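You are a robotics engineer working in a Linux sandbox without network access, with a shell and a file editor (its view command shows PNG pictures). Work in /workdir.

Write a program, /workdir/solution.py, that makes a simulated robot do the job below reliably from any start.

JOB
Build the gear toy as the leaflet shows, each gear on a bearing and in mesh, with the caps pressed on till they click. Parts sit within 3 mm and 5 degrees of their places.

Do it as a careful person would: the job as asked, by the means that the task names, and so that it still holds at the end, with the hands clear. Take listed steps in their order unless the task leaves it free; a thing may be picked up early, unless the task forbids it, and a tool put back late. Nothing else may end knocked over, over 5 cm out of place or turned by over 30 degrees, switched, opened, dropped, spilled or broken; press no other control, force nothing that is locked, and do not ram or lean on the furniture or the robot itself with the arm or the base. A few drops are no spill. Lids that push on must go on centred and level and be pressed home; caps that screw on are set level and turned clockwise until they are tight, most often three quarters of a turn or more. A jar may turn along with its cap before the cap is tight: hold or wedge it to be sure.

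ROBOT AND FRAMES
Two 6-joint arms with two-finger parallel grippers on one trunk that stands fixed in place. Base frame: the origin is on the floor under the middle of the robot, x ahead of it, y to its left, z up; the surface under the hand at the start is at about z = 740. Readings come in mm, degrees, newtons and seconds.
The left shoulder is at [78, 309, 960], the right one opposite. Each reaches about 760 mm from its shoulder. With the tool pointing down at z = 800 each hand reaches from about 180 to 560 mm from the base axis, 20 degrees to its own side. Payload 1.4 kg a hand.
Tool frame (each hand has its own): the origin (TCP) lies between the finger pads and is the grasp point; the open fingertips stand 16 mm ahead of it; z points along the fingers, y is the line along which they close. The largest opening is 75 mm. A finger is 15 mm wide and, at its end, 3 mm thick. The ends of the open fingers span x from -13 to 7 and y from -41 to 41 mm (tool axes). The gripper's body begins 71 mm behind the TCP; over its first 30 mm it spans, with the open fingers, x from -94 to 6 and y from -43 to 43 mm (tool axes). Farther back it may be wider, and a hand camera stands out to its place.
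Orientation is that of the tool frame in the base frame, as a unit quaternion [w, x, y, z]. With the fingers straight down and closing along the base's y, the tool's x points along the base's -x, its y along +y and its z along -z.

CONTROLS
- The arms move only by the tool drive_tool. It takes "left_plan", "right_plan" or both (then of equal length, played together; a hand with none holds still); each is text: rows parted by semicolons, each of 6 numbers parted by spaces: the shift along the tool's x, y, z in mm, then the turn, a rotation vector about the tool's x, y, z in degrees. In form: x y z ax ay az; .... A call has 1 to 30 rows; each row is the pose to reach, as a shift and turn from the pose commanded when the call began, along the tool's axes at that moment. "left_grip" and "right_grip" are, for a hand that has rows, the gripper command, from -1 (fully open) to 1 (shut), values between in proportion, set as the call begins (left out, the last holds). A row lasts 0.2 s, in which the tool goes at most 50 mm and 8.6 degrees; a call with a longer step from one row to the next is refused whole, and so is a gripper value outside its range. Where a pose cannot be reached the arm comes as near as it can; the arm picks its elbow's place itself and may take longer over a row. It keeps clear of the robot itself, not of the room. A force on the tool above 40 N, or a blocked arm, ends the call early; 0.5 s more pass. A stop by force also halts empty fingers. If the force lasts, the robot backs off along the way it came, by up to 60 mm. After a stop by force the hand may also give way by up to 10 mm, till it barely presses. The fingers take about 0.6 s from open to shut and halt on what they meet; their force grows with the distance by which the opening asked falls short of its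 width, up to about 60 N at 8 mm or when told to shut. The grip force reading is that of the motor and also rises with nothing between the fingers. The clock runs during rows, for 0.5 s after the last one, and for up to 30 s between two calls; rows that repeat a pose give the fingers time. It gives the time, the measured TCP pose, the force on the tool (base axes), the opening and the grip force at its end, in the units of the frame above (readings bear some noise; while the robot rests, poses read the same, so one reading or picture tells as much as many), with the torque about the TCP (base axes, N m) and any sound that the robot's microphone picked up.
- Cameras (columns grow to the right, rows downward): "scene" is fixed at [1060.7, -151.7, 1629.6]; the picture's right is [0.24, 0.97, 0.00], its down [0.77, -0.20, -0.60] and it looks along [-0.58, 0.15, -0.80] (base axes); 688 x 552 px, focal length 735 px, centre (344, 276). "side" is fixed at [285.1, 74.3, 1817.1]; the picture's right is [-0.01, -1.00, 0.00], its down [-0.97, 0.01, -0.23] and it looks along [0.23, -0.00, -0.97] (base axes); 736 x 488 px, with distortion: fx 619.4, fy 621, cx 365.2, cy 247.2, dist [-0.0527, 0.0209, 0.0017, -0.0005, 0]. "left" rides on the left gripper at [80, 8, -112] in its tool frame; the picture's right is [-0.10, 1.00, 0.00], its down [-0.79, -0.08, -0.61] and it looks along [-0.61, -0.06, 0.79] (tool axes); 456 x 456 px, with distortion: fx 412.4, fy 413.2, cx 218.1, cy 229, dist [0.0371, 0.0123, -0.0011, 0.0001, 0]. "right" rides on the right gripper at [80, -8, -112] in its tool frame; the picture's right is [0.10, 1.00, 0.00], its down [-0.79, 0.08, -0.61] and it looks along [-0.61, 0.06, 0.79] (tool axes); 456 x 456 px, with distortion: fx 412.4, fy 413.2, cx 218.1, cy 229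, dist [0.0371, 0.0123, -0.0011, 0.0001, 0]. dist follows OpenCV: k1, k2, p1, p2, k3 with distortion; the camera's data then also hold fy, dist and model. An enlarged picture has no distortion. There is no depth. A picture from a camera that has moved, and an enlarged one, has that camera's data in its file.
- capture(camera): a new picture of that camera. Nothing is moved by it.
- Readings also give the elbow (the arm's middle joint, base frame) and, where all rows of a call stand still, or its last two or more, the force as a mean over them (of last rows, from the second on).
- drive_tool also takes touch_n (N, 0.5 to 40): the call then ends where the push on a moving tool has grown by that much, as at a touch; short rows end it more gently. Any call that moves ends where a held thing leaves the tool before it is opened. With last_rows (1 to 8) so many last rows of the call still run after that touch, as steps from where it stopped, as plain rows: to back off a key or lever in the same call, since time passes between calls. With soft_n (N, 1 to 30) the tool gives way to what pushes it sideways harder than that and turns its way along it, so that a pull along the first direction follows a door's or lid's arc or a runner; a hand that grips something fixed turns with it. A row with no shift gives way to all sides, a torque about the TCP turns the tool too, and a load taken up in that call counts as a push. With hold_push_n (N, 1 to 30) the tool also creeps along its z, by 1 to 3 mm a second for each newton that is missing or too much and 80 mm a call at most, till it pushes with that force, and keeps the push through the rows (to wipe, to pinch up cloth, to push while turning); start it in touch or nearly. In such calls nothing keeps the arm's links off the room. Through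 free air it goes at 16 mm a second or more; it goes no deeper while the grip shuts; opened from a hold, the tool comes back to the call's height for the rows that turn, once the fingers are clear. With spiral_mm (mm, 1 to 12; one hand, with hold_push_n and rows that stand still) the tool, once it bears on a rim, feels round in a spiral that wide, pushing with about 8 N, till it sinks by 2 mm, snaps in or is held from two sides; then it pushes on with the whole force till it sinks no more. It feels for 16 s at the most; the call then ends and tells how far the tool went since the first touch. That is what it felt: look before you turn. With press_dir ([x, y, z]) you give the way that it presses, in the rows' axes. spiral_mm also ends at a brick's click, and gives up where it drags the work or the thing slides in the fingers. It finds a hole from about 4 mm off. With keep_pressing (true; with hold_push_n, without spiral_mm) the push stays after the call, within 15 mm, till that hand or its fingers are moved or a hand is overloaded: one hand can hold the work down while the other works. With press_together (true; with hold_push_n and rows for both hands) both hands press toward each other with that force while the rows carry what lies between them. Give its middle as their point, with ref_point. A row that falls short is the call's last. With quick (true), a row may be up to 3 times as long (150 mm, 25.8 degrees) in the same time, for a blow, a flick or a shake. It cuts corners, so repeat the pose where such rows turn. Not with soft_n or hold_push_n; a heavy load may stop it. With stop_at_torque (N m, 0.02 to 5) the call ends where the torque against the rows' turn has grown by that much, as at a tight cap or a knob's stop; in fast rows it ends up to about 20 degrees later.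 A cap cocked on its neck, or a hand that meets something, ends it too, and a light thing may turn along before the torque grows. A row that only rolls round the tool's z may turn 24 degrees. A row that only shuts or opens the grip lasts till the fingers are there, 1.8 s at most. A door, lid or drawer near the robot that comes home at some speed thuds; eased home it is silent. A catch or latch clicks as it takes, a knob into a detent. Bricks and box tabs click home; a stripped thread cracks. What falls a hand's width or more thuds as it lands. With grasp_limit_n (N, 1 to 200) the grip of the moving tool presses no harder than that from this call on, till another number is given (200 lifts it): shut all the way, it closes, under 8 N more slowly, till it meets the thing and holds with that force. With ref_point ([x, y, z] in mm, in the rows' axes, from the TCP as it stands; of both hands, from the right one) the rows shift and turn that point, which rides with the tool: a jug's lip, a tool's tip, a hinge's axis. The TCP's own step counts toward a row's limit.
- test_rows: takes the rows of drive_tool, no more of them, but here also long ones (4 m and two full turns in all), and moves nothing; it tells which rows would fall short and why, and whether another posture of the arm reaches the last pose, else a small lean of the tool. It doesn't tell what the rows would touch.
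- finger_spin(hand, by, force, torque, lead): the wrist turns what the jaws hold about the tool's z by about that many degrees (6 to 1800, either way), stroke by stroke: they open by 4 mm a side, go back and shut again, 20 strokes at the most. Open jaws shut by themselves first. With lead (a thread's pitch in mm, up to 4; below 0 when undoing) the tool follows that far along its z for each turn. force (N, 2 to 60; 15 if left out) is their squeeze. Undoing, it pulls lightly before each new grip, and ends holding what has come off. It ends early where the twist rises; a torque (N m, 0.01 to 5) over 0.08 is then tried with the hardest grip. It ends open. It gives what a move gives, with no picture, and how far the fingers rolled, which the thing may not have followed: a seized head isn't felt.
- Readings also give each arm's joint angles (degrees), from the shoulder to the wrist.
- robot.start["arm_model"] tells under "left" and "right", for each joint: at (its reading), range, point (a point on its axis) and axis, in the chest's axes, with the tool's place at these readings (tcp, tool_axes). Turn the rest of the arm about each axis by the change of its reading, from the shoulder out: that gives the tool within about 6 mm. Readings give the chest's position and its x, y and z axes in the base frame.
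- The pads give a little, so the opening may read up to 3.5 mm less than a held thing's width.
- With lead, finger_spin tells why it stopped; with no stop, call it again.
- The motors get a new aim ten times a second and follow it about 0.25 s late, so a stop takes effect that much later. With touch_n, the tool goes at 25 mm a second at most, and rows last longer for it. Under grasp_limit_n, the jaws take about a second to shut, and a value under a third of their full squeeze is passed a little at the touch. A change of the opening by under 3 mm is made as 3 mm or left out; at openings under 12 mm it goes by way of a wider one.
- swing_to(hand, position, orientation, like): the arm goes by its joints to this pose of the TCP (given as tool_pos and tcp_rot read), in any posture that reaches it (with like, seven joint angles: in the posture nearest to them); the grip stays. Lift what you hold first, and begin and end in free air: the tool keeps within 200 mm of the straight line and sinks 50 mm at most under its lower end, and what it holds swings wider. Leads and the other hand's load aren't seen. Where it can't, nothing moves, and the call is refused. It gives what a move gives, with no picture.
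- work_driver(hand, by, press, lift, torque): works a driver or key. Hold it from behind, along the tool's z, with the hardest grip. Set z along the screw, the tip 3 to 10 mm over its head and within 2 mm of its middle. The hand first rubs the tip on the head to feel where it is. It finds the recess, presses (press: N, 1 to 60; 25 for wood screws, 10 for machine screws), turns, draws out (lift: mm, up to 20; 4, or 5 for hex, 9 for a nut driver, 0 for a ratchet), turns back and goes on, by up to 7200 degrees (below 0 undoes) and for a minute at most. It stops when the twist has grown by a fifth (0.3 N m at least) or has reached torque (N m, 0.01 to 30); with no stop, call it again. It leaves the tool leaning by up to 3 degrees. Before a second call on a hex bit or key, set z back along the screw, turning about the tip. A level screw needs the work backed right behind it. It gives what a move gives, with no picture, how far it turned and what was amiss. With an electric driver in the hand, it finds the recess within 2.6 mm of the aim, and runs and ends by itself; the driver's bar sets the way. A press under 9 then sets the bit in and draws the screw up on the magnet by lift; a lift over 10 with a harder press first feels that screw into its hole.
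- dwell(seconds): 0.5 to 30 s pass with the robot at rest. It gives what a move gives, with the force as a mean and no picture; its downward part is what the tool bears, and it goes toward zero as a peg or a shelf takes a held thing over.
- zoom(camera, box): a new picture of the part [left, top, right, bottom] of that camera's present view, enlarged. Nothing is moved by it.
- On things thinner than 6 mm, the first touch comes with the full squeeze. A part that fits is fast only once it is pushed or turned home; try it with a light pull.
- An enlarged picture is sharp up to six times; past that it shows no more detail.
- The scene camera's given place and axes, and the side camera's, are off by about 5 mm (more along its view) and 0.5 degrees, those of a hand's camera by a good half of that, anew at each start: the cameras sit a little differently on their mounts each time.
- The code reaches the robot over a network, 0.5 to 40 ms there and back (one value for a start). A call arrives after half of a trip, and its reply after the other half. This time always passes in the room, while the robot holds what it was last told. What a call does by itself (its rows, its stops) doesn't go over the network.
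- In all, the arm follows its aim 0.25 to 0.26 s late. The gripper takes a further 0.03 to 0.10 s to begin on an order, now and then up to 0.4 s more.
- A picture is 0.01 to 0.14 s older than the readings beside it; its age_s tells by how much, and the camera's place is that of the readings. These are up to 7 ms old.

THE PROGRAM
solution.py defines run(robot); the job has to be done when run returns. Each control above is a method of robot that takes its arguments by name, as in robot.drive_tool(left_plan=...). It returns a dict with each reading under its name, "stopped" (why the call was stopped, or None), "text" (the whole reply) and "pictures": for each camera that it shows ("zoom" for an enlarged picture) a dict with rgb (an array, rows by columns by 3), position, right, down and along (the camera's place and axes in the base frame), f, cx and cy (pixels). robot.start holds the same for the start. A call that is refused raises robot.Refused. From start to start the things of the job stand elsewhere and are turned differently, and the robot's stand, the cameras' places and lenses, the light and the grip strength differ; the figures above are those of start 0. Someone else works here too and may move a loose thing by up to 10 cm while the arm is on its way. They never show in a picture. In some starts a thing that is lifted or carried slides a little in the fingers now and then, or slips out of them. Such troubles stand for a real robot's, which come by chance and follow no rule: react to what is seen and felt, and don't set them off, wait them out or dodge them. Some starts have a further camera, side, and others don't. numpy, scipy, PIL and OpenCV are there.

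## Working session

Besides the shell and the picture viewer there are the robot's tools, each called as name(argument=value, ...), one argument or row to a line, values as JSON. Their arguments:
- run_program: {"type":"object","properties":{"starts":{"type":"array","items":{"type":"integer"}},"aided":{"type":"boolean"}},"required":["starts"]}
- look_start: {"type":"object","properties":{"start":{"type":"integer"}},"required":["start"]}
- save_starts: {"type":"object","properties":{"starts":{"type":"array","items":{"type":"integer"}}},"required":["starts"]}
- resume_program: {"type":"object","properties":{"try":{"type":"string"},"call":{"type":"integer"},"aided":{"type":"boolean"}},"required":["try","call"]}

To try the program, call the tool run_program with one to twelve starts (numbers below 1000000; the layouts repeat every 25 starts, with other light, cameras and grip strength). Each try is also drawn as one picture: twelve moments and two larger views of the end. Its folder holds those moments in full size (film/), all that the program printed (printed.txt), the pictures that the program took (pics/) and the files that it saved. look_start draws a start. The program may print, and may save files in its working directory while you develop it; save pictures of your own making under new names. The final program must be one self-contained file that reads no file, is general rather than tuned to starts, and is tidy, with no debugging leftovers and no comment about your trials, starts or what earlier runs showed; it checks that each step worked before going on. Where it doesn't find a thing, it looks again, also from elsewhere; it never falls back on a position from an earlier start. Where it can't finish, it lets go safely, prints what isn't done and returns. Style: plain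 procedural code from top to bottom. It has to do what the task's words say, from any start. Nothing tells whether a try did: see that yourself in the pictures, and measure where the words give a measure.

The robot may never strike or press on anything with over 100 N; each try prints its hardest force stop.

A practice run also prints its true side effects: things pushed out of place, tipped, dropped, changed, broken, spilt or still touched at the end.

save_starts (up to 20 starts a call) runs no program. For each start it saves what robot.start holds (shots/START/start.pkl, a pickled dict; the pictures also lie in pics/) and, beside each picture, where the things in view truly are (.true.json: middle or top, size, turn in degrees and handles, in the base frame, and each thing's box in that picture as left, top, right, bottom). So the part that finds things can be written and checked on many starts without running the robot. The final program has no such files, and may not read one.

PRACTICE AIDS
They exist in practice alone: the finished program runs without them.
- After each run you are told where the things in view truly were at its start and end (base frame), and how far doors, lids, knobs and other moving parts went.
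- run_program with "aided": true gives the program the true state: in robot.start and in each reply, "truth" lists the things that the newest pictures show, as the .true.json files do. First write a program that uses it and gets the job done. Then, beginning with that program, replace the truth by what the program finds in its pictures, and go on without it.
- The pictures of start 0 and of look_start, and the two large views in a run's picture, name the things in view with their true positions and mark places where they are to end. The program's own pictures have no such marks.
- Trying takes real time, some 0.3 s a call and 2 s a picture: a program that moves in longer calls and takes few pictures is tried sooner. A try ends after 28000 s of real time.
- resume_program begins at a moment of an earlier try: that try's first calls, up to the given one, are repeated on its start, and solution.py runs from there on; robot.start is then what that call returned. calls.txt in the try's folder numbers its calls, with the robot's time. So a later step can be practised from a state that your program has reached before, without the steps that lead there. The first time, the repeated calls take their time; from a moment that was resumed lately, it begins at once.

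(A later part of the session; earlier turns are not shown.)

```bash
cd /workdir; cat src/g_survey.py
```

```text
# ---------------------------------------------------------------- finding the mat and the loose parts

LIKELY, SURE = 0.4, 0.55
HUES = np.array([357.0, 18.0, 46.0, 138.0, 220.0])


def cells(P, scale):
    """Grid cells (column, row) of points."""
    return np.int32(np.round((np.asarray(P)[..., :2] - GRID_ORIGIN)[..., ::-1] / scale))


def corners_of(size):
    return np.array([(1, 1), (-1, 1), (-1, -1), (1, -1)]) * size / 2


def find_mat(cell, views):
    """The outline of the grey mat on the warm table."""
    votes = 0
    for view in views:
        image, valid = top_down(view, cell["table"] + MAT_THICKNESS, 2)
        red, blue = image[..., 0] + 1.0, image[..., 2] + 1.0
        warmth = (red - blue) / (red + blue)
        valid &= image.max(2) > 70
        low, high = np.percentile(warmth[valid], (15, 85))
        votes = votes + valid * np.sign(low + 0.4 * (high - low) - warmth) * (high - low > 0.06)
    votes, found = np.clip(votes, -1, 1).astype(np.float32), []
    for yaw in np.arange(-6, 6.1, 0.5):
        template = np.zeros((261, 441), np.float32)
        for grow, value in ((24, -1), (0, 1), (-24, 0.1)):
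            outline = corners_of(MAT_SIZE + grow) @ euler("Z", yaw)[:2, :2].T
            cv2.fillConvexPoly(template, np.int32(np.round(16 * ((220, 130) + outline[:, ::-1] / 2))), value, shift=4)
        _, score, _, (col, row) = cv2.minMaxLoc(cv2.filter2D(votes, -1, template, borderType=cv2.BORDER_CONSTANT))
        found.append((score, yaw, row, col))
    _, yaw, row, col = max(found)
    cell["mat"] = pose(np.r_[GRID_ORIGIN + (2 * row, 2 * col), cell["table"] + MAT_THICKNESS], euler("Z", yaw))


def colour_classes(rgb, least=(0.5, 0.52, 0.52, 0.4, 0.5)):
    """For each pixel the number of the toy colour nearest in hue, or -1 where it is dark or has less than the least saturation."""
    hue, saturation, value = np.moveaxis(cv2.cvtColor(np.float32(rgb) / 255, cv2.COLOR_RGB2HSV), -1, 0)
    miss = np.abs(wrap(hue[..., None] - HUES))
    nearest = miss.argmin(-1)
    return np.where((saturation > np.take(least, nearest)) & (value > 0.15) & (miss.min(-1) < 30), nearest, -1)


def over(T, size, P, slack=0.0):
    """Whether points are over the rectangle of this size that lies at T."""
    return (np.abs(apply(inv(T), P)[..., :2]) < size / 2 + slack).all(-1)


def floor_at(cell, P, z=None):
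    """The height of the table, mat or plate under P. Near an edge it helps to know at what height z a thing was seen to rest."""
    floor = cell["table"]
    for T, size, step in ((cell["mat"], MAT_SIZE, MAT_THICKNESS), (cell["base"], PLATE_SIZE, PLATE_TOP)):
        floor = floor + step * over(T, size, P, 0 if z is None else 18 * np.clip((z - floor) / step, 0, 1) - 1)
    return floor


def toy_blockers(cell, grow, plate=True):
    shape = toy_shape(cell["fitted"])
    return [(shape if plate else dict(solids=shape["solids"]), cell["base"], grow)]


def blockers_near(cell, P):
    """The loose parts, the toy and the mat, where they could hide something at P."""
    found = [(dict(solids=other["bulk"]), other["T"], 0.5) for other in cell["loose"] if other["radius"] + 6 < norm((other["T"][:3, 3] - P)[:2]) < 130]
    if norm(cell["base"][:3, 3] - P) < 280:
        found += toy_blockers(cell, 1.0, plate=not over(cell["base"], PLATE_SIZE, P))
    if not over(cell["mat"], MAT_SIZE, P, 8):
        found.append((MAT_SHAPE, cell["mat"], -1.0))
    return found


def roundness(image, radius):
    """For each cell: the share of a circle round it along which the image has an edge."""
    field = edge_field(dict(rgb=image, fields={}), 0.9)
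    size = norm(field, axis=2, keepdims=True) + 1e-6
    field = field / size * squash(size)
    u, v = np.meshgrid(*[np.arange(-14.0, 15.0)] * 2)
    ring, angle = np.exp(-(np.hypot(u, v) - radius) ** 2), 2 * np.arctan2(v, u)
    return sum(cv2.filter2D(field[..., k], -1, np.float32(ring * wave(angle) / ring.sum())) for k, wave in enumerate((np.cos, np.sin)))


def spots(cell, view):
    """Places where something coloured or round shows, each with the kinds of part that it could be."""
    level = cell["table"] + 18
    image, valid = top_down(dict(view, blockers=view["blockers"] + toy_blockers(cell, 2.5, plate=cell["pegs"] is None)), level, 1)
    nearest = distance_transform_edt(~valid[::3, ::3], return_distances=False, return_indices=True)
    ground = cv2.medianBlur(image[::3, ::3][nearest[0], nearest[1]], 41).repeat(3, 0).repeat(3, 1)
    lab, ground = (cv2.cvtColor(np.float32(a) / 255, cv2.COLOR_RGB2Lab) for a in (cv2.blur(image, (3, 3)), ground))
    classes, found = np.where(valid & (norm(lab - ground, axis=2) > 18), colour_classes(image), -1), []
    for k, colour in enumerate(COLOURS):
        mask = cv2.morphologyEx(np.uint8(classes == k), cv2.MORPH_CLOSE, np.ones((3, 3), np.uint8))
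        _, _, stats, middles = cv2.connectedComponentsWithStats(cv2.morphologyEx(mask, cv2.MORPH_OPEN, np.ones((5, 5), np.uint8)))
        for area, (col, row) in zip(stats[1:, cv2.CC_STAT_AREA], middles[1:]):
            names = [colour + " gear"] * int(area > 1100) + [colour + " spacer"] * int(k > 0 and area < 1700) + ["bearing"] * int(k == 4 and area < 400)
            if names and 70 < area < 6000:
                found.append((area, row, col, names))
    score = np.maximum(roundness(image, 8.5), roundness(image, 10.5)) * valid
    for row, col in zip(*np.nonzero((score > 0.66) & (score == cv2.dilate(score, np.ones((21, 21), np.uint8))))):
        found.append((score[row, col], row, col, ["cap", "bearing"]))
    found = [(np.r_[GRID_ORIGIN + (row, col), level], names) for _, row, col, names in sorted(found, key=lambda f: -f[0])]
    return [(P, names) for P, names in found if apply(inv(cell["mat"]), P)[0] < MAT_SIZE[0] / 2 + 40]


def half_height(kind, axis):
    """How far a part whose axis points this way reaches below its middle."""
    rise = np.abs(axis[..., 2])
    return kind["height"] / 2 * rise + kind["radius"] * np.sqrt(np.maximum(1 - rise ** 2, 0))


def peg_under(cell, kind, P, axis):
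    """The bearings come on pegs, which hold them so many mm above the mat."""
    on_peg = cell["pegs"] is None or any(norm((P - peg)[:2]) < 12 for peg in cell["pegs"])
    return 8.0 * (kind["sort"] == "bearing" and abs(axis[2]) > 0.9 and on_peg)


def resting_height(cell, kind, P, R):
    """The height of the middle of a part that rests near P, turned by R. A tilted gear leans on an edge."""
    above = half_height(kind, R[:, 2]) + peg_under(cell, kind, P, R[:, 2])
    if kind["sort"] == "gear" and abs(R[2, 2]) < 0.996:
        return floor_at(cell, P + euler("Z", np.arange(0, 360, 45)) @ (30, 0, 0)).min() + above
    return floor_at(cell, P, P[2] - above) + above


def grounded(cell, view, kind, T):
    """T moved along the line of sight toward where the part would rest. In near or flat views its size tells more than that."""
    P, R, line = T[:3, 3], T[:3, :3], T[:3, 3] - view["T"][:3, 3]
    below = on_level(view, P, cell["table"] + MAT_THICKNESS / 2 + half_height(kind, R[:, 2]))
    trust = (line[2] * norm(line) / 50000) ** 2
    share = trust / (1 + trust)
    return shifted(T, share * (on_level(view, P, resting_height(cell, kind, P + share * (below - P), R)) - P))


def settled(cell, kind, T):
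    return pose((*T[:2, 3], resting_height(cell, kind, T[:3, 3], T[:3, :3])), T[:3, :3])


def likeness(view, kind, T, others):
    """How well the colours where the part would show, and round it, agree with its kind and its way up, 0 to 1."""
    def sample(radius, z, T=T):
        P = apply(T, euler("Z", np.arange(0, 360, 20)) @ (radius, 0, z))
        P = P[in_sight(view, P, others)]
        return lookup(view["rgb"], project(view, P)[None]).astype(float) if len(P) else np.zeros((1, 1, 3))

    to_eye = unit(view["T"][:3, 3] - T[:3, 3])
    end, end_shows = np.sign(to_eye @ T[:3, 2]) * kind["height"] / 2, abs(to_eye @ T[:3, 2])
    if kind["sort"] == "bearing":
        seal = sample(7.4, end)
        return (np.mean(seal[..., 2] > 1.25 * seal[..., 0] + 5) if end_shows > 0.35 else 0.8) * np.mean(colour_classes(sample(10, end)) < 0)
    if kind["sort"] == "cap":
        face = sample(5.8, end) if end_shows > 0.5 else np.hstack([sample(6.5, z) for z in (-4.5, -2, 3.5)])
        pale = np.mean((face.min(2) > 0.72 * face.max(2)) & (face.max(2) > 0.4 * np.percentile(view["rgb"].max(2), 80)))
        in_hands_shade = norm(view["T"][:3, 3] - T[:3, 3]) < 230
        return max(pale ** 3, 0.8 * in_hands_shade) * (0.7 if end_shows > 0.7 and (sample(1.5, end).mean() < 0.8 * face.mean()) != (end < 0) else 1.0)
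    rings = [(21, -5), (23, -9)] if kind["sort"] == "gear" else [(6, 0.75 * end), (6, 0), (6, -0.75 * end)]
    least = (0.2, 0.3, 0.3, 0.2, 0.3) if kind["sort"] == "gear" else (0.3, 0.5, 0.5, 0.25, 0.4)
    own = colour_classes(np.hstack([sample(*ring) for ring in rings]), least) == COLOURS.index(kind["colour"])
    around = sample(np.hypot(kind["radius"], kind["height"] / 2) + 4, 0, pose(T[:3, 3], turn_between(UP, to_eye)))
    return min(own.mean() / 0.6, 1.0) * min(1.2 - 1.5 * np.mean(colour_classes(around) == COLOURS.index(kind["colour"])), 1.0)


def turn_gear(view, kind, T, sigma, others):
    """Of the turns at which a gear's wheel looks the same, the one at which its pinion or handle fits too."""
    turns = T @ pose(R=euler("Z", np.arange(22 if kind["crank"] else 11) * WHEEL_PITCH))
    T = max(turns, key=lambda T: edge_score(view, T, visible_edges(view, kind["shape"], T, others)))
    return refine([view], kind["shape"], T, T, sigma, others, (4, 3, 2.5, 2))


def fit_loose(cell, view, kind, P, others):
    """The best of the ways in which a part of this kind could rest near P: (merit, pose)."""
    ways = [([np.eye(3)], (10, 10, 4, 3, 3, 0.1))]
    if kind["sort"] == "gear":
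        tilts = [np.eye(3)]
        if np.ptp(floor_at(cell, P + euler("Z", np.arange(0, 360, 45)) @ (45, 0, 0))):
            tilts += [cell["mat"][:3, :3] @ turn(v) for v in ((13, 0, 0), (-13, 0, 0), (0, 13, 0), (0, -13, 0))]
        ways = [(tilt @ euler("Z", np.arange(4) * WHEEL_PITCH / 4), (10, 10, 5, 6, 6, 6)) for tilt in tilts]
    elif kind["sort"] == "spacer" or (kind["sort"] == "bearing" and not peg_under(cell, kind, P, UP)):
        ways += [(euler("ZY", np.arange(0, 180, 12), 90), (10, 10, 4, 5, 5, 10))]
    elif kind["sort"] == "cap":
        ways += [([euler("X", 180)], ways[0][1]), (euler("ZY", np.arange(0, 360, 20), 90), (10, 10, 4, 5, 5, 10))]
    fits = []
    for turns, sigma in ways:
        shape = WHEEL_SHAPE if kind["sort"] == "gear" else kind["shape"]
        guesses = [grounded(cell, view, kind, pose(P, R)) for R in turns]
        T = grounded(cell, view, kind, search(view, shape, guesses, 10 + kind["radius"] / 2, sigma, others, 2 + len(turns) // 6)[0])
        depths = [shifted(T, unit(T[:3, 3] - view["T"][:3, 3]) * farther) for farther in (0, -8, 8)]
        T, score, _ = max((refine([view], shape, T, T, sigma, others, (8, 5, 3, 2.5, 2)) for T in depths), key=lambda fit: fit[1])
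        if kind["sort"] == "gear":
            T, score, _ = turn_gear(view, kind, T, sigma, others)
            score *= 1.2
        shown = len(visible_edges(view, shape, T, others)) / max(len(visible_edges(dict(view, blockers=[]), shape, T)), 1)
        merit, T = score * likeness(view, kind, T, others) * min(1.0, shown / 0.7), grounded(cell, view, kind, T)
        fits.append((merit / (1 + ((T - settled(cell, kind, T))[2, 3] / 11) ** 4), T))
    return max(fits, key=lambda fit: fit[0])


def identify(cell, view, P, names):
    others = blockers_near(cell, P)
    (merit, T), name = max(((fit_loose(cell, view, KINDS[name], P, others), name) for name in names), key=lambda fit: fit[0][0])
    return dict(KINDS[name], T=settled(cell, KINDS[name], T), merit=merit, moves=0)


def take_stock(cell, arm):
    """Adds to the list of loose parts those that the hand's camera sees from where it is."""
    view = picture(arm)
    eye = view["T"][:3, 3]
    for P, names in spots(cell, view):
        behind = (eye + 1.2 * (P - eye))[None]
        if any(hidden(dict(solids=part["bulk"]), part["T"], 3.0, behind, eye)[0] for part in cell["loose"] if part["merit"] > SURE):
            continue
        part = identify(cell, picture(arm, P, 50 if "gear" in names[0] else 38), P, names)
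        rivals = [other for other in cell["loose"] if norm(other["T"][:3, 3] - part["T"][:3, 3]) < 22 or (part["colour"] and other["name"] == part["name"])]
        used = part["colour"] and any(other["name"] == part["name"] for other in cell["fitted"])
        doubted = any(norm((P - part["T"][:3, 3])[:2]) < 25 for P in cell["phantoms"])
        if not used and part["merit"] > max([SURE if doubted else LIKELY] + [other["merit"] for other in rivals]):
            cell["loose"] = [other for other in cell["loose"] if not any(other is rival for rival in rivals)] + [part]


def lookouts(cell, x, ys):
    """Arms and poses from which the camera looks over the table, starting at the given places."""
    found = []
    for y in ys:
        arm = cell["arms"]["left" if y > 0 else "right"]
        poses = pose((x, y, cell["table"] + 250), facing(0, np.arange(5, 40, 5)))
        found += [(arm, T) for T in poses[reach_margin(arm, poses) > 6][:1]]
    return found


def missing(cell, merit=LIKELY):
    known = [part["name"] for part in cell["fitted"] + [part for part in cell["loose"] if part["merit"] > merit]]
    return [name for name, kind in KINDS.items() if known.count(name) < (1 if kind["colour"] else 5)]


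def find_ground(cell):
    """Finds the table's height and the mat in pictures from both hands."""
    views = []
    for arm, T in lookouts(cell, 320, (40, 200, 400, -40, -200, -400)):
        take_over(cell, arm)
        swing(arm, T)
        view = picture(arm)
        learn_from(cell, arm, view, fit_base_from_afar(view, [cell["base"]], 30))
        views.append((arm, view))
    cell["table"] = cell["base"][2, 3] - MAT_THICKNESS
    find_mat(cell, [place_view(arm, view) for arm, view in views])


def survey(cell, near=None):
    """Looks over the table till all parts are known, first round the point near if one is given."""
    places = lookouts(cell, 320, (-420, -250, -80, 80, 250, 420)) + lookouts(cell, 230, (335, 165, -165, -335))
    places += lookouts(cell, 400, (-500, -335, -165, -1, 165, 335, 500))
    if near is not None:
        places.sort(key=lambda place: norm(place[1][:2, 3] + (140, 0) - near[:2]))
    for count, (arm, T) in enumerate(places):
        if not missing(cell) if near is not None else count >= 6 and not missing(cell, SURE):
            break
        take_over(cell, arm)
        travel(cell, arm, T, 75.0)
        take_stock(cell, arm)
```

```bash
cd /workdir; cat src/h_plan.py src/i_handle.py
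```

```text
# ---------------------------------------------------------------- choosing poses that are in reach and clear of things

MARGINS = (2.5, 7.0, 14.0)
TRUNK = ((185.0, 890.0), (135.0, 1040.0))
PAD = np.array([0.0, 0.0, 10.0])
FINGERTIPS = box((-6, 7), (-1, 1), (16,))
YAWS, PITCHES = (a.ravel() for a in np.meshgrid(np.arange(-150.0, 151.0, 7.5), np.arange(-40.0, 66.0, 2.5)))
ORIENTATIONS = facing(YAWS, PITCHES)


def height_maps(cell, without=None, toy=True):
    """The heights of all that stands on the table, once for each of the margins that are added round things."""
    pieces = [apply(cell["mat"], np.c_[corners_of(MAT_SIZE), np.zeros(4)])]
    if toy:
        pieces += [apply(cell["base"], np.c_[PLATE, np.full(len(PLATE), COLLAR_TOP)])] + bulk_points(BASE_SHAPE["solids"], cell["base"])
        pieces += [piece for part in cell["fitted"] if part is not without for piece in bulk_points(part["bulk"], cell["base"] @ part["seat"])]
    pieces += [piece for part in cell["loose"] if part is not without for piece in bulk_points(part["bulk"], part["T"])]
    pegs = [P for P in cell["pegs"] or () if without is None or norm(P[:2] - without["T"][:2, 3]) > 12]
    pieces += [piece for P in pegs for piece in bulk_points([(0, 0, 6, -12, 5)], pose(P))]
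    maps = np.full((len(MARGINS), *GRID_SIZE), cell["table"], np.float32)
    x, y = np.ogrid[:GRID_SIZE[0], :GRID_SIZE[1]]
    behind_mat = (x + GRID_ORIGIN[0] - cell["mat"][0, 3]) * cell["mat"][0, 0] + (y + GRID_ORIGIN[1] - cell["mat"][1, 3]) * cell["mat"][1, 0] - MAT_SIZE[0] / 2
    for heights, margin in zip(maps, MARGINS):
        for piece in sorted(pieces, key=lambda piece: piece[:, 2].max()):
            outline, top = cv2.convexHull(cells(piece, 1)), float(piece[:, 2].max())
            cv2.fillConvexPoly(heights, outline, top)
            cv2.polylines(heights, [outline], True, top, int(2 * margin))
        np.maximum(heights, cell["table"] + 1.7 * (behind_mat - 40 + 2 * margin), out=heights, casting="unsafe")
        for edge, top in TRUNK:
            heights[:int(edge + margin - GRID_ORIGIN[0])] = top
    return maps


def clearance(maps, poses, points, wobble=0.03):
    """For each map and each pose, how far the lowest of the points stays above the map."""
    P = apply(poses, points)
    col, row = np.moveaxis(np.clip(cells(P, 1), 0, np.array(GRID_SIZE[::-1]) - 1), -1, 0)
    return (P[..., 2] - wobble * np.maximum(norm(points - PAD, axis=1) - 25, 0) - maps[:, row, col]).min(-1)


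def rate(arm, maps, poses, width, rise=50.0, spare=0.0):
    """What speaks against each tool pose: little reach to spare, a twisted wrist, an earlier mishap, things near the hand."""
    margin = np.minimum(reach_margin(arm, poses), reach_margin(arm, shifted(poses, rise * UP)))
    q = inverse(arm, poses)[0]
    cost = np.where(margin > 3 + spare, 25 / np.maximum(margin, 3) + (q[:, 4] / 45) ** 2 + (q[:, 5] / 90) ** 2 + ((q[:, 1:4].sum(1) - 80) / 30) ** 2, np.inf)
    for T in arm["mishaps"]:
        cost += 4 * (norm(offset(poses, T) * (0.4, 0.4, 0, 1, 1, 1), axis=1) < 15)
    near = np.argsort(cost)[:min(400 if spare >= 0 else 5000, np.isfinite(cost).sum())]
    gaps, total = clearance(maps, poses[near], hand_points(width), 0.03 + 0.008 * spare), np.full(len(poses), np.inf)
    total[near] = cost[near] + np.where(gaps[0] < 0.3, np.inf, 4.0 * (gaps[1] < 0) + 1.0 * (gaps[2] < 0))
    return total


def tip_drop(R):
    """How far the fingertips reach below the pads' middle."""
    return -((FINGERTIPS - PAD) @ np.swapaxes(R, -1, -2))[..., 2].min(-1)


def attitude(T):
    """0 for a part that stands upright, 90 for one that lies, 180 for one that is upside down."""
    return 90 * int(np.round(lean(T) / 90))


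def grasps(cell, part):
    """Tool poses that take the part, with the opening to come in with and a cost for each."""
    centre, axis = part["T"][:3, 3], part["T"][:3, 2]
    floor = centre[2] - half_height(part, axis) - peg_under(cell, part, centre, axis)
    if attitude(part["T"]) == 90:
        skew = np.abs(wrap(YAWS - heading(axis), 180))
        for chosen, width, cost in ((skew < 26, part["grip"], (skew / 12) ** 2), (skew > 74, part["height"], 6 + ((90 - skew) / 7) ** 2)):
            R = ORIENTATIONS[chosen]
            yield pose(centre + UP * np.maximum(floor + 2 + tip_drop(R) - centre[2], 0)[:, None] - R @ PAD, R), width, cost[chosen]
    else:
        up = axis * np.sign(axis[2])
        tilt = turn_between(UP, up) if abs(axis[2]) < 0.997 else np.eye(3)
        chosen = PITCHES % 5 == 0
        R = ORIENTATIONS[chosen]
        rise = max(part["height"] / 2 - part["depth"], floor + 2 - centre[2]) + tip_drop(R)
        poses, cost = pose(centre + up * rise[:, None] - tilt @ R @ PAD, tilt @ R), np.zeros(len(R))
        if part["sort"] == "gear":
            spin = YAWS[chosen] - heading(tilt.T @ part["T"][:3, 0])
            cost = np.where(np.abs(wrap(spin, 180)) < 35, np.abs(wrap(spin, 180)) / 35, np.inf) if part["crank"] else (wrap(spin, PINION_PITCH) / 6) ** 2
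        yield poses, part["grip"], cost


def in_hand(part, tool, width):
    """The pose in the tool frame that the part takes when the fingers shut on it."""
    G = inv(tool) @ part["T"]
    axis = unit(G[:3, 2] * ((1, 0, 1) if width == part["grip"] else (0, 1, 0)))
    return pose(G[:3, 3] * (1, 0, 1), turn_between(G[:3, 2], axis) @ G[:3, :3])


def upright_ways(part):
    return (0, 180) if part["sort"] in ("spacer", "bearing") else (0,)


def tip_height(T):
    return T[..., 2, 3] + T[..., 2, :3] @ PAD - tip_drop(T[..., :3, :3])


def lift_off_plate(cell, T):
    """How much higher than T the tool has to stay to keep its fingers off the toy's plate."""
    return np.maximum(cell["base"][2, 3] + COLLAR_TOP + 1.5 - tip_height(T), 0)


def axle_settings(cell, part, G, seat):
    """Tool poses that hold the part, gripped as G says, on its seat; with a cost for each."""
    target = cell["base"] @ seat
    spins = np.arange(22) * WHEEL_PITCH if part["sort"] == "gear" else np.arange(0, 360, 7.5)
    poses = np.concatenate([target @ pose(R=euler("ZY", spins, way)) @ inv(G) for way in upright_ways(part)])
    lift = lift_off_plate(cell, poses)
    return shifted(poses, lift[:, None] * UP), lift / 3 + ((170 - lean(poses)) / 15) ** 2


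def free_spots(cell, maps, arm, part):
    """Level places with room round them, in easy reach of the arm and as near to the toy as can be."""
    P = np.array([(x, y, 0.0) for x in range(320, 521, 20) for y in range(-400, 401, 20)])
    P[:, 2] = floor_at(cell, P)
    ring = np.concatenate([euler("Z", np.arange(0, 360, 20)) @ (r, 0, 0) for r in np.linspace(0, part["radius"] + 30, 5)])
    col, row = np.moveaxis(cells(P[:, None] + ring, 1), -1, 0)
    level = np.abs(maps[1, row, col] - P[:, 2:]).max(1) < 1
    radius = norm((P - arm["foot"])[:, :2], axis=1)
    P = P[level & (radius < 520) & (P[:, 1] * arm["side"] > -60)]
    chosen = []
    for spot in sorted(P, key=lambda spot: abs(spot[1] - cell["base"][1, 3])):
        if all(norm(spot - other) > 55 for other in chosen):
            chosen.append(spot)
    return np.array(chosen).reshape(-1, 3)


def table_settings(cell, maps, arm, part, G, ways):
    """Tool poses that set the part, gripped as G says, down on a free spot in one of the given attitudes."""
    axes = ORIENTATIONS @ G[:3, 2]
    tilt = np.min([np.abs(np.degrees(np.arccos(np.clip(axes[:, 2], -1, 1))) - way) for way in ways], 0)
    chosen = (tilt < 11) & (YAWS % 15 == 0) & ((tilt < 1.3) | (PITCHES % 5 == 0))
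    R, axes, tilt = ORIENTATIONS[chosen], axes[chosen], tilt[chosen]
    middle = UP * (half_height(part, axes) + 0.5)[:, None]
    lift = np.maximum(1.5 - (middle + R @ (PAD - G[:3, 3]))[:, 2] + tip_drop(R), 0)
    spots = free_spots(cell, maps, arm, part)[:, None]
    poses = pose(spots + middle + lift[:, None] * UP - R @ G[:3, 3], R).reshape(-1, 4, 4)
    cost = ((tilt / 4) ** 2 + lift / 2 + np.abs(spots[..., 1] - cell["base"][1, 3]) / 200).ravel()
    if ways == (90,):
        landed = poses @ G
        flips = [pose(landed[:, :3, 3] - R @ PAD + 4 * UP, R) for yaw in (heading(landed[:, :3, 2]) + way for way in upright_ways(part))
                 for R in (facing(yaw, -30), facing(yaw + 180, 47))]
        cost += np.where(np.max([reach_margin(arm, flip) for flip in flips], 0) > 8, 0, np.inf)
    return poses, cost


def best_setting(cell, maps, arm, part, G, width, goal, spare=0.0):
    """The best tool pose for letting the part go, and its cost. The goal is a seat on the toy or attitudes on the table."""
    poses, cost = table_settings(cell, maps, arm, part, G, goal) if isinstance(goal, tuple) else axle_settings(cell, part, G, goal)
    poses, cost = poses[np.isfinite(cost)], cost[np.isfinite(cost)]
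    if not len(poses):
        return None, np.inf
    rise = 30.0 if isinstance(goal, tuple) else 65.0 + part["height"] * (part["sort"] == "spacer")
    cost = cost + rate(arm, maps, poses, width + 8, rise, spare)
    return poses[cost.argmin()], cost.min()


def best_move(cell, maps, part, goal, spare):
    """(cost, arm, grasp, width) of the best way to bring the part to the goal with one grip.

    With less than nothing to spare, grasps that are shallow or off the middle count too."""
    best = (np.inf, None, None, None)
    for arm in cell["arms"].values():
        for poses, width, cost in grasps(cell, part):
            poses, cost = poses[np.isfinite(cost)], cost[np.isfinite(cost)]
            if spare < 0:
                ahead, higher = unit(np.cross(poses[:, :3, 1], UP)), min(part["height"], 2 * part["radius"]) / 5 * UP
                poses = np.concatenate([shifted(poses, d + z) for d in (0 * ahead, -4 * ahead, 4 * ahead) for z in (0, higher)])
                cost = np.add.outer((0, 1, 2, 3, 2, 3), cost).ravel()
            cost, tried = cost + rate(arm, maps, poses, opening(part, width), spare=spare), []
            for k in np.argsort(cost):
                G = in_hand(part, poses[k], width)
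                if cost[k] >= best[0]:
                    break
                if all(G[:3, 2] @ axis < 0.9995 for axis in tried):
                    tried.append(G[:3, 2])
                    total = cost[k] + best_setting(cell, maps, arm, part, G, width, goal, spare + 4)[1]
                    best = min(best, (total, arm, poses[k], width), key=lambda plan: plan[0])
    return best


def opening(part, width):
    return width + (20 if attitude(part["T"]) == 90 else 12)


def plan_move(cell, part, seat, spare=0.0):
    """(part, arm, grasp, width, goal) of the next move for a part, or None if it is out of reach.

    It goes onto the seat if one grip will do, else to a better place or attitude on the table."""
    maps, now = height_maps(cell, part), attitude(part["T"])
    if now in upright_ways(part):
        goals = [(seat, 0), (upright_ways(part), (4, 16, np.inf)[min(part["moves"], 2)])]
    elif now == 90:
        goals = [(seat, 0), (upright_ways(part), 2), ((90,), 30)]
    else:
        goals = [((90,), 0), ((180,), 30)]
    best = (np.inf,)
    for goal, extra in goals:
        if goal is not None and best[0] > extra:
            cost, *plan = best_move(cell, maps, part, goal, spare)
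            best = min(best, (cost + extra, part, *plan, goal), key=lambda plan: plan[0])
    return best[1:] or None


def choose_move(cell, parts, seat):
    """A move with one of the parts or, if all are hemmed in, with a neighbour that stands in the hand's way."""
    for spare in (0.0, -2.0):
        for part in parts:
            plan = plan_move(cell, part, seat, spare)
            if plan:
                return plan
        places = np.array([parts[0]["T"], cell["base"] @ seat])[:, :2, 3]
        distances = [norm(other["T"][:2, 3] - places, axis=1).min() for other in cell["loose"]]
        near = [cell["loose"][k] for k in np.argsort(distances) if 0 < distances[k] < 190]
        for count, other in enumerate(near, 1):
            cleared = dict(cell, loose=[part for part in cell["loose"] if not any(part is gone for gone in near[:count])])
            plan = plan_move(cleared, parts[0], seat, spare) and plan_move(cell, other, None, spare)
            if plan:
                return plan
    return None


def travel(cell, arm, T, width=None):
    """Lifts the hand, crosses over and comes down at T; the fingers take the given opening on the way.

    A part is carried as low as is safe. An empty hand stays above the toy's height, wherever that may have got to."""
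    maps, points = height_maps(cell)[2:], hand_points(max(arm["width"], width or 0))
    ends = np.array([arm["tool"], T])
    if arm["held"]:
        points = np.concatenate([points, *bulk_points(arm["held"]["bulk"], arm["held"]["G"])])
    elif norm((ends[1] - ends[0])[:2, 3]) > 60:
        maps = np.maximum(maps, cell["base"][2, 3] + AXLES[-1, 2] - 8)
    for level in np.arange(ends[:, 2, 3].min(), cell["table"] + 290, 12):
        q = inverse(arm, as_read(arm, shifted(ends, np.maximum(level - ends[:, 2, 3:], 0) * UP)))[0]
        aims = forward(arm, np.linspace(*bent(arm, q, 20), 81))
        if clearance(maps, truly(arm, aims), points).min() > 20:
            break
    steps = offset(aims[1:], aims[:-1])
    rows = np.cumsum(np.maximum(norm(steps[:, :3], axis=1) / 32, norm(steps[:, 3:], axis=1) / 6))
    if norm(offset(aims[0], arm["read"])[:3]) > 4:
        move(arm, truly(arm, aims[0]), 100)
    crossing = aims[1:][np.r_[np.diff(rows // 1) > 0, True]]
    move(arm, truly(arm, crossing), 220, **(grip_option(arm, width) if width else {}))
    if norm(offset(arm["tool"], T)[:3]) > 4:
        move(arm, T, 100, 6.0)


# ---------------------------------------------------------------- taking parts and setting them down

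def forget(cell, part):
    cell["loose"] = [other for other in cell["loose"] if other is not part]


def close_up(arm, part, T, margin=14.0):
    return picture(arm, T[:3, 3], np.hypot(part["radius"], part["height"] / 2) + margin)


def held_pose(arm):
    return arm["tool"] @ arm["held"]["G"]


def held_blockers(arm):
    return [(dict(solids=arm["held"]["bulk"]), held_pose(arm), 1.5)] if arm["held"] else []


def see_held(arm):
    """Looks how the held part sits between the fingers, where it may have slid or tilted. Returns the picture."""
    part = arm["held"]
    view = close_up(arm, part, held_pose(arm))
    local = dict(view, T=arm["mount"], blockers=[(hand_shape(view["width"]), np.eye(4), 0.5)])
    G, shape, sigma = part["G"], part["shape"], (2.5, 1.5, 2.5, 3, 4, 3)
    spun = G @ pose(R=euler("Z", np.arange(-8, 9, 4) if part["sort"] == "gear" else np.zeros(1)))
    fits = [refine([local], shape, G, G, sigma, widths=(7, 5, 3, 2.5, 2)), search(local, shape, spun, 8, sigma)]
    if max(fit[1] for fit in fits) < 0.55:
        tilted = [nudged(T, (0, 0, 0, 0, tilt, 0)) for T in spun for tilt in range(-45, 46, 10)]
        fits.append(search(local, shape, tilted, 12, sigma, tries=6))
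    G, score, _ = max(fits, key=lambda fit: fit[1])
    if part["sort"] == "gear":
        G, score, _ = turn_gear(local, part, G, sigma, ())
    if score < 0.33 or arm["width"] < part["width"] - 4:
        raise Trouble("the %s is not seen in the hand" % part["name"])
    part["G"] = G
    return view


def shut_on(arm, part, T, width):
    """Closes the fingers on the part at T, gently first so that it centres itself. False if they hold something else."""
    G = in_hand(dict(part, T=T), arm["tool"], width)
    set_fingers(arm, 0, grasp_limit_n=22)
    if not width - 5 < arm["width"] < width + 2.5:
        return False
    set_fingers(arm, 0, grasp_limit_n=200)
    arm["held"], part["G"], part["width"] = part, G, arm["width"]
    return True


def let_go(arm, width, rise):
    set_fingers(arm, width)
    arm["held"] = None
    move(arm, shifted(arm["tool"], rise * UP), 70)


def pick(cell, arm, part, grasp, width):
    """Takes the part. False if it turns out to lie elsewhere or otherwise, so that the plan has to be made anew."""
    planned, P = part["T"], part["T"][:3, 3]
    take_over(cell, arm)
    to_top = P[2] + half_height(part, planned[:3, 2]) - tip_height(grasp)
    travel(cell, arm, shifted(grasp, (to_top + 14) * UP), opening(part, width))
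    merit, T = fit_loose(cell, close_up(arm, part, planned, 22), part, P, blockers_near(cell, P))
    if merit < LIKELY:
        forget(cell, part)
        cell["phantoms"].append(P)
        raise Trouble("the %s is not where it was" % part["name"])
    part["T"], part["merit"] = settled(cell, part, T), max(merit, part["merit"])
    alike = (T[:3, :3] * planned[:3, :3]).sum(0)
    turned = (abs(alike[2]) if len(upright_ways(part)) > 1 else alike[2]) < 0.99 or (part.get("crank") and alike[0] < 0.97)
    if turned or norm((T[:3, 3] - P)[:2]) > 9:
        return False
    grasp = shifted(grasp, T[:3, 3] - P)
    move(arm, shifted(grasp, (to_top + 5) * UP), 40, 3.0)
    move(arm, grasp, 40, 1.6)
    forget(cell, part)
    if not shut_on(arm, part, T, width):
        let_go(arm, opening(part, width), 45)
        raise Trouble("the fingers missed the %s" % part["name"])
    move(arm, shifted(arm["tool"], 25 * UP), 50)
    see_held(arm)
    return True


def set_down(cell, arm, ways):
    """Sets the held part down on a free spot, if possible in one of the given attitudes, and looks how it came to rest."""
    part, maps = arm["held"], height_maps(cell)
    T, cost = best_setting(cell, maps, arm, part, part["G"], part["width"], ways)
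    if cost == np.inf and part["sort"] != "gear":
        T, cost = best_setting(cell, maps, arm, part, part["G"], part["width"], (0, 90, 180))
    if cost == np.inf:
        raise Trouble("there is no place for the %s" % part["name"])
    travel(cell, arm, shifted(T, 15 * UP))
    move(arm, T, 30, 2.5)
    T = held_pose(arm)
    let_go(arm, part["width"] + 14, 30)
    found = identify(cell, close_up(arm, part, T, 25), T[:3, 3], [part["name"]])
    if found["merit"] > LIKELY:
        cell["loose"].append(dict(found, moves=part["moves"] + 1 if attitude(found["T"]) == attitude(part["T"]) else 1))
    else:
        survey(cell, T[:3, 3])
```

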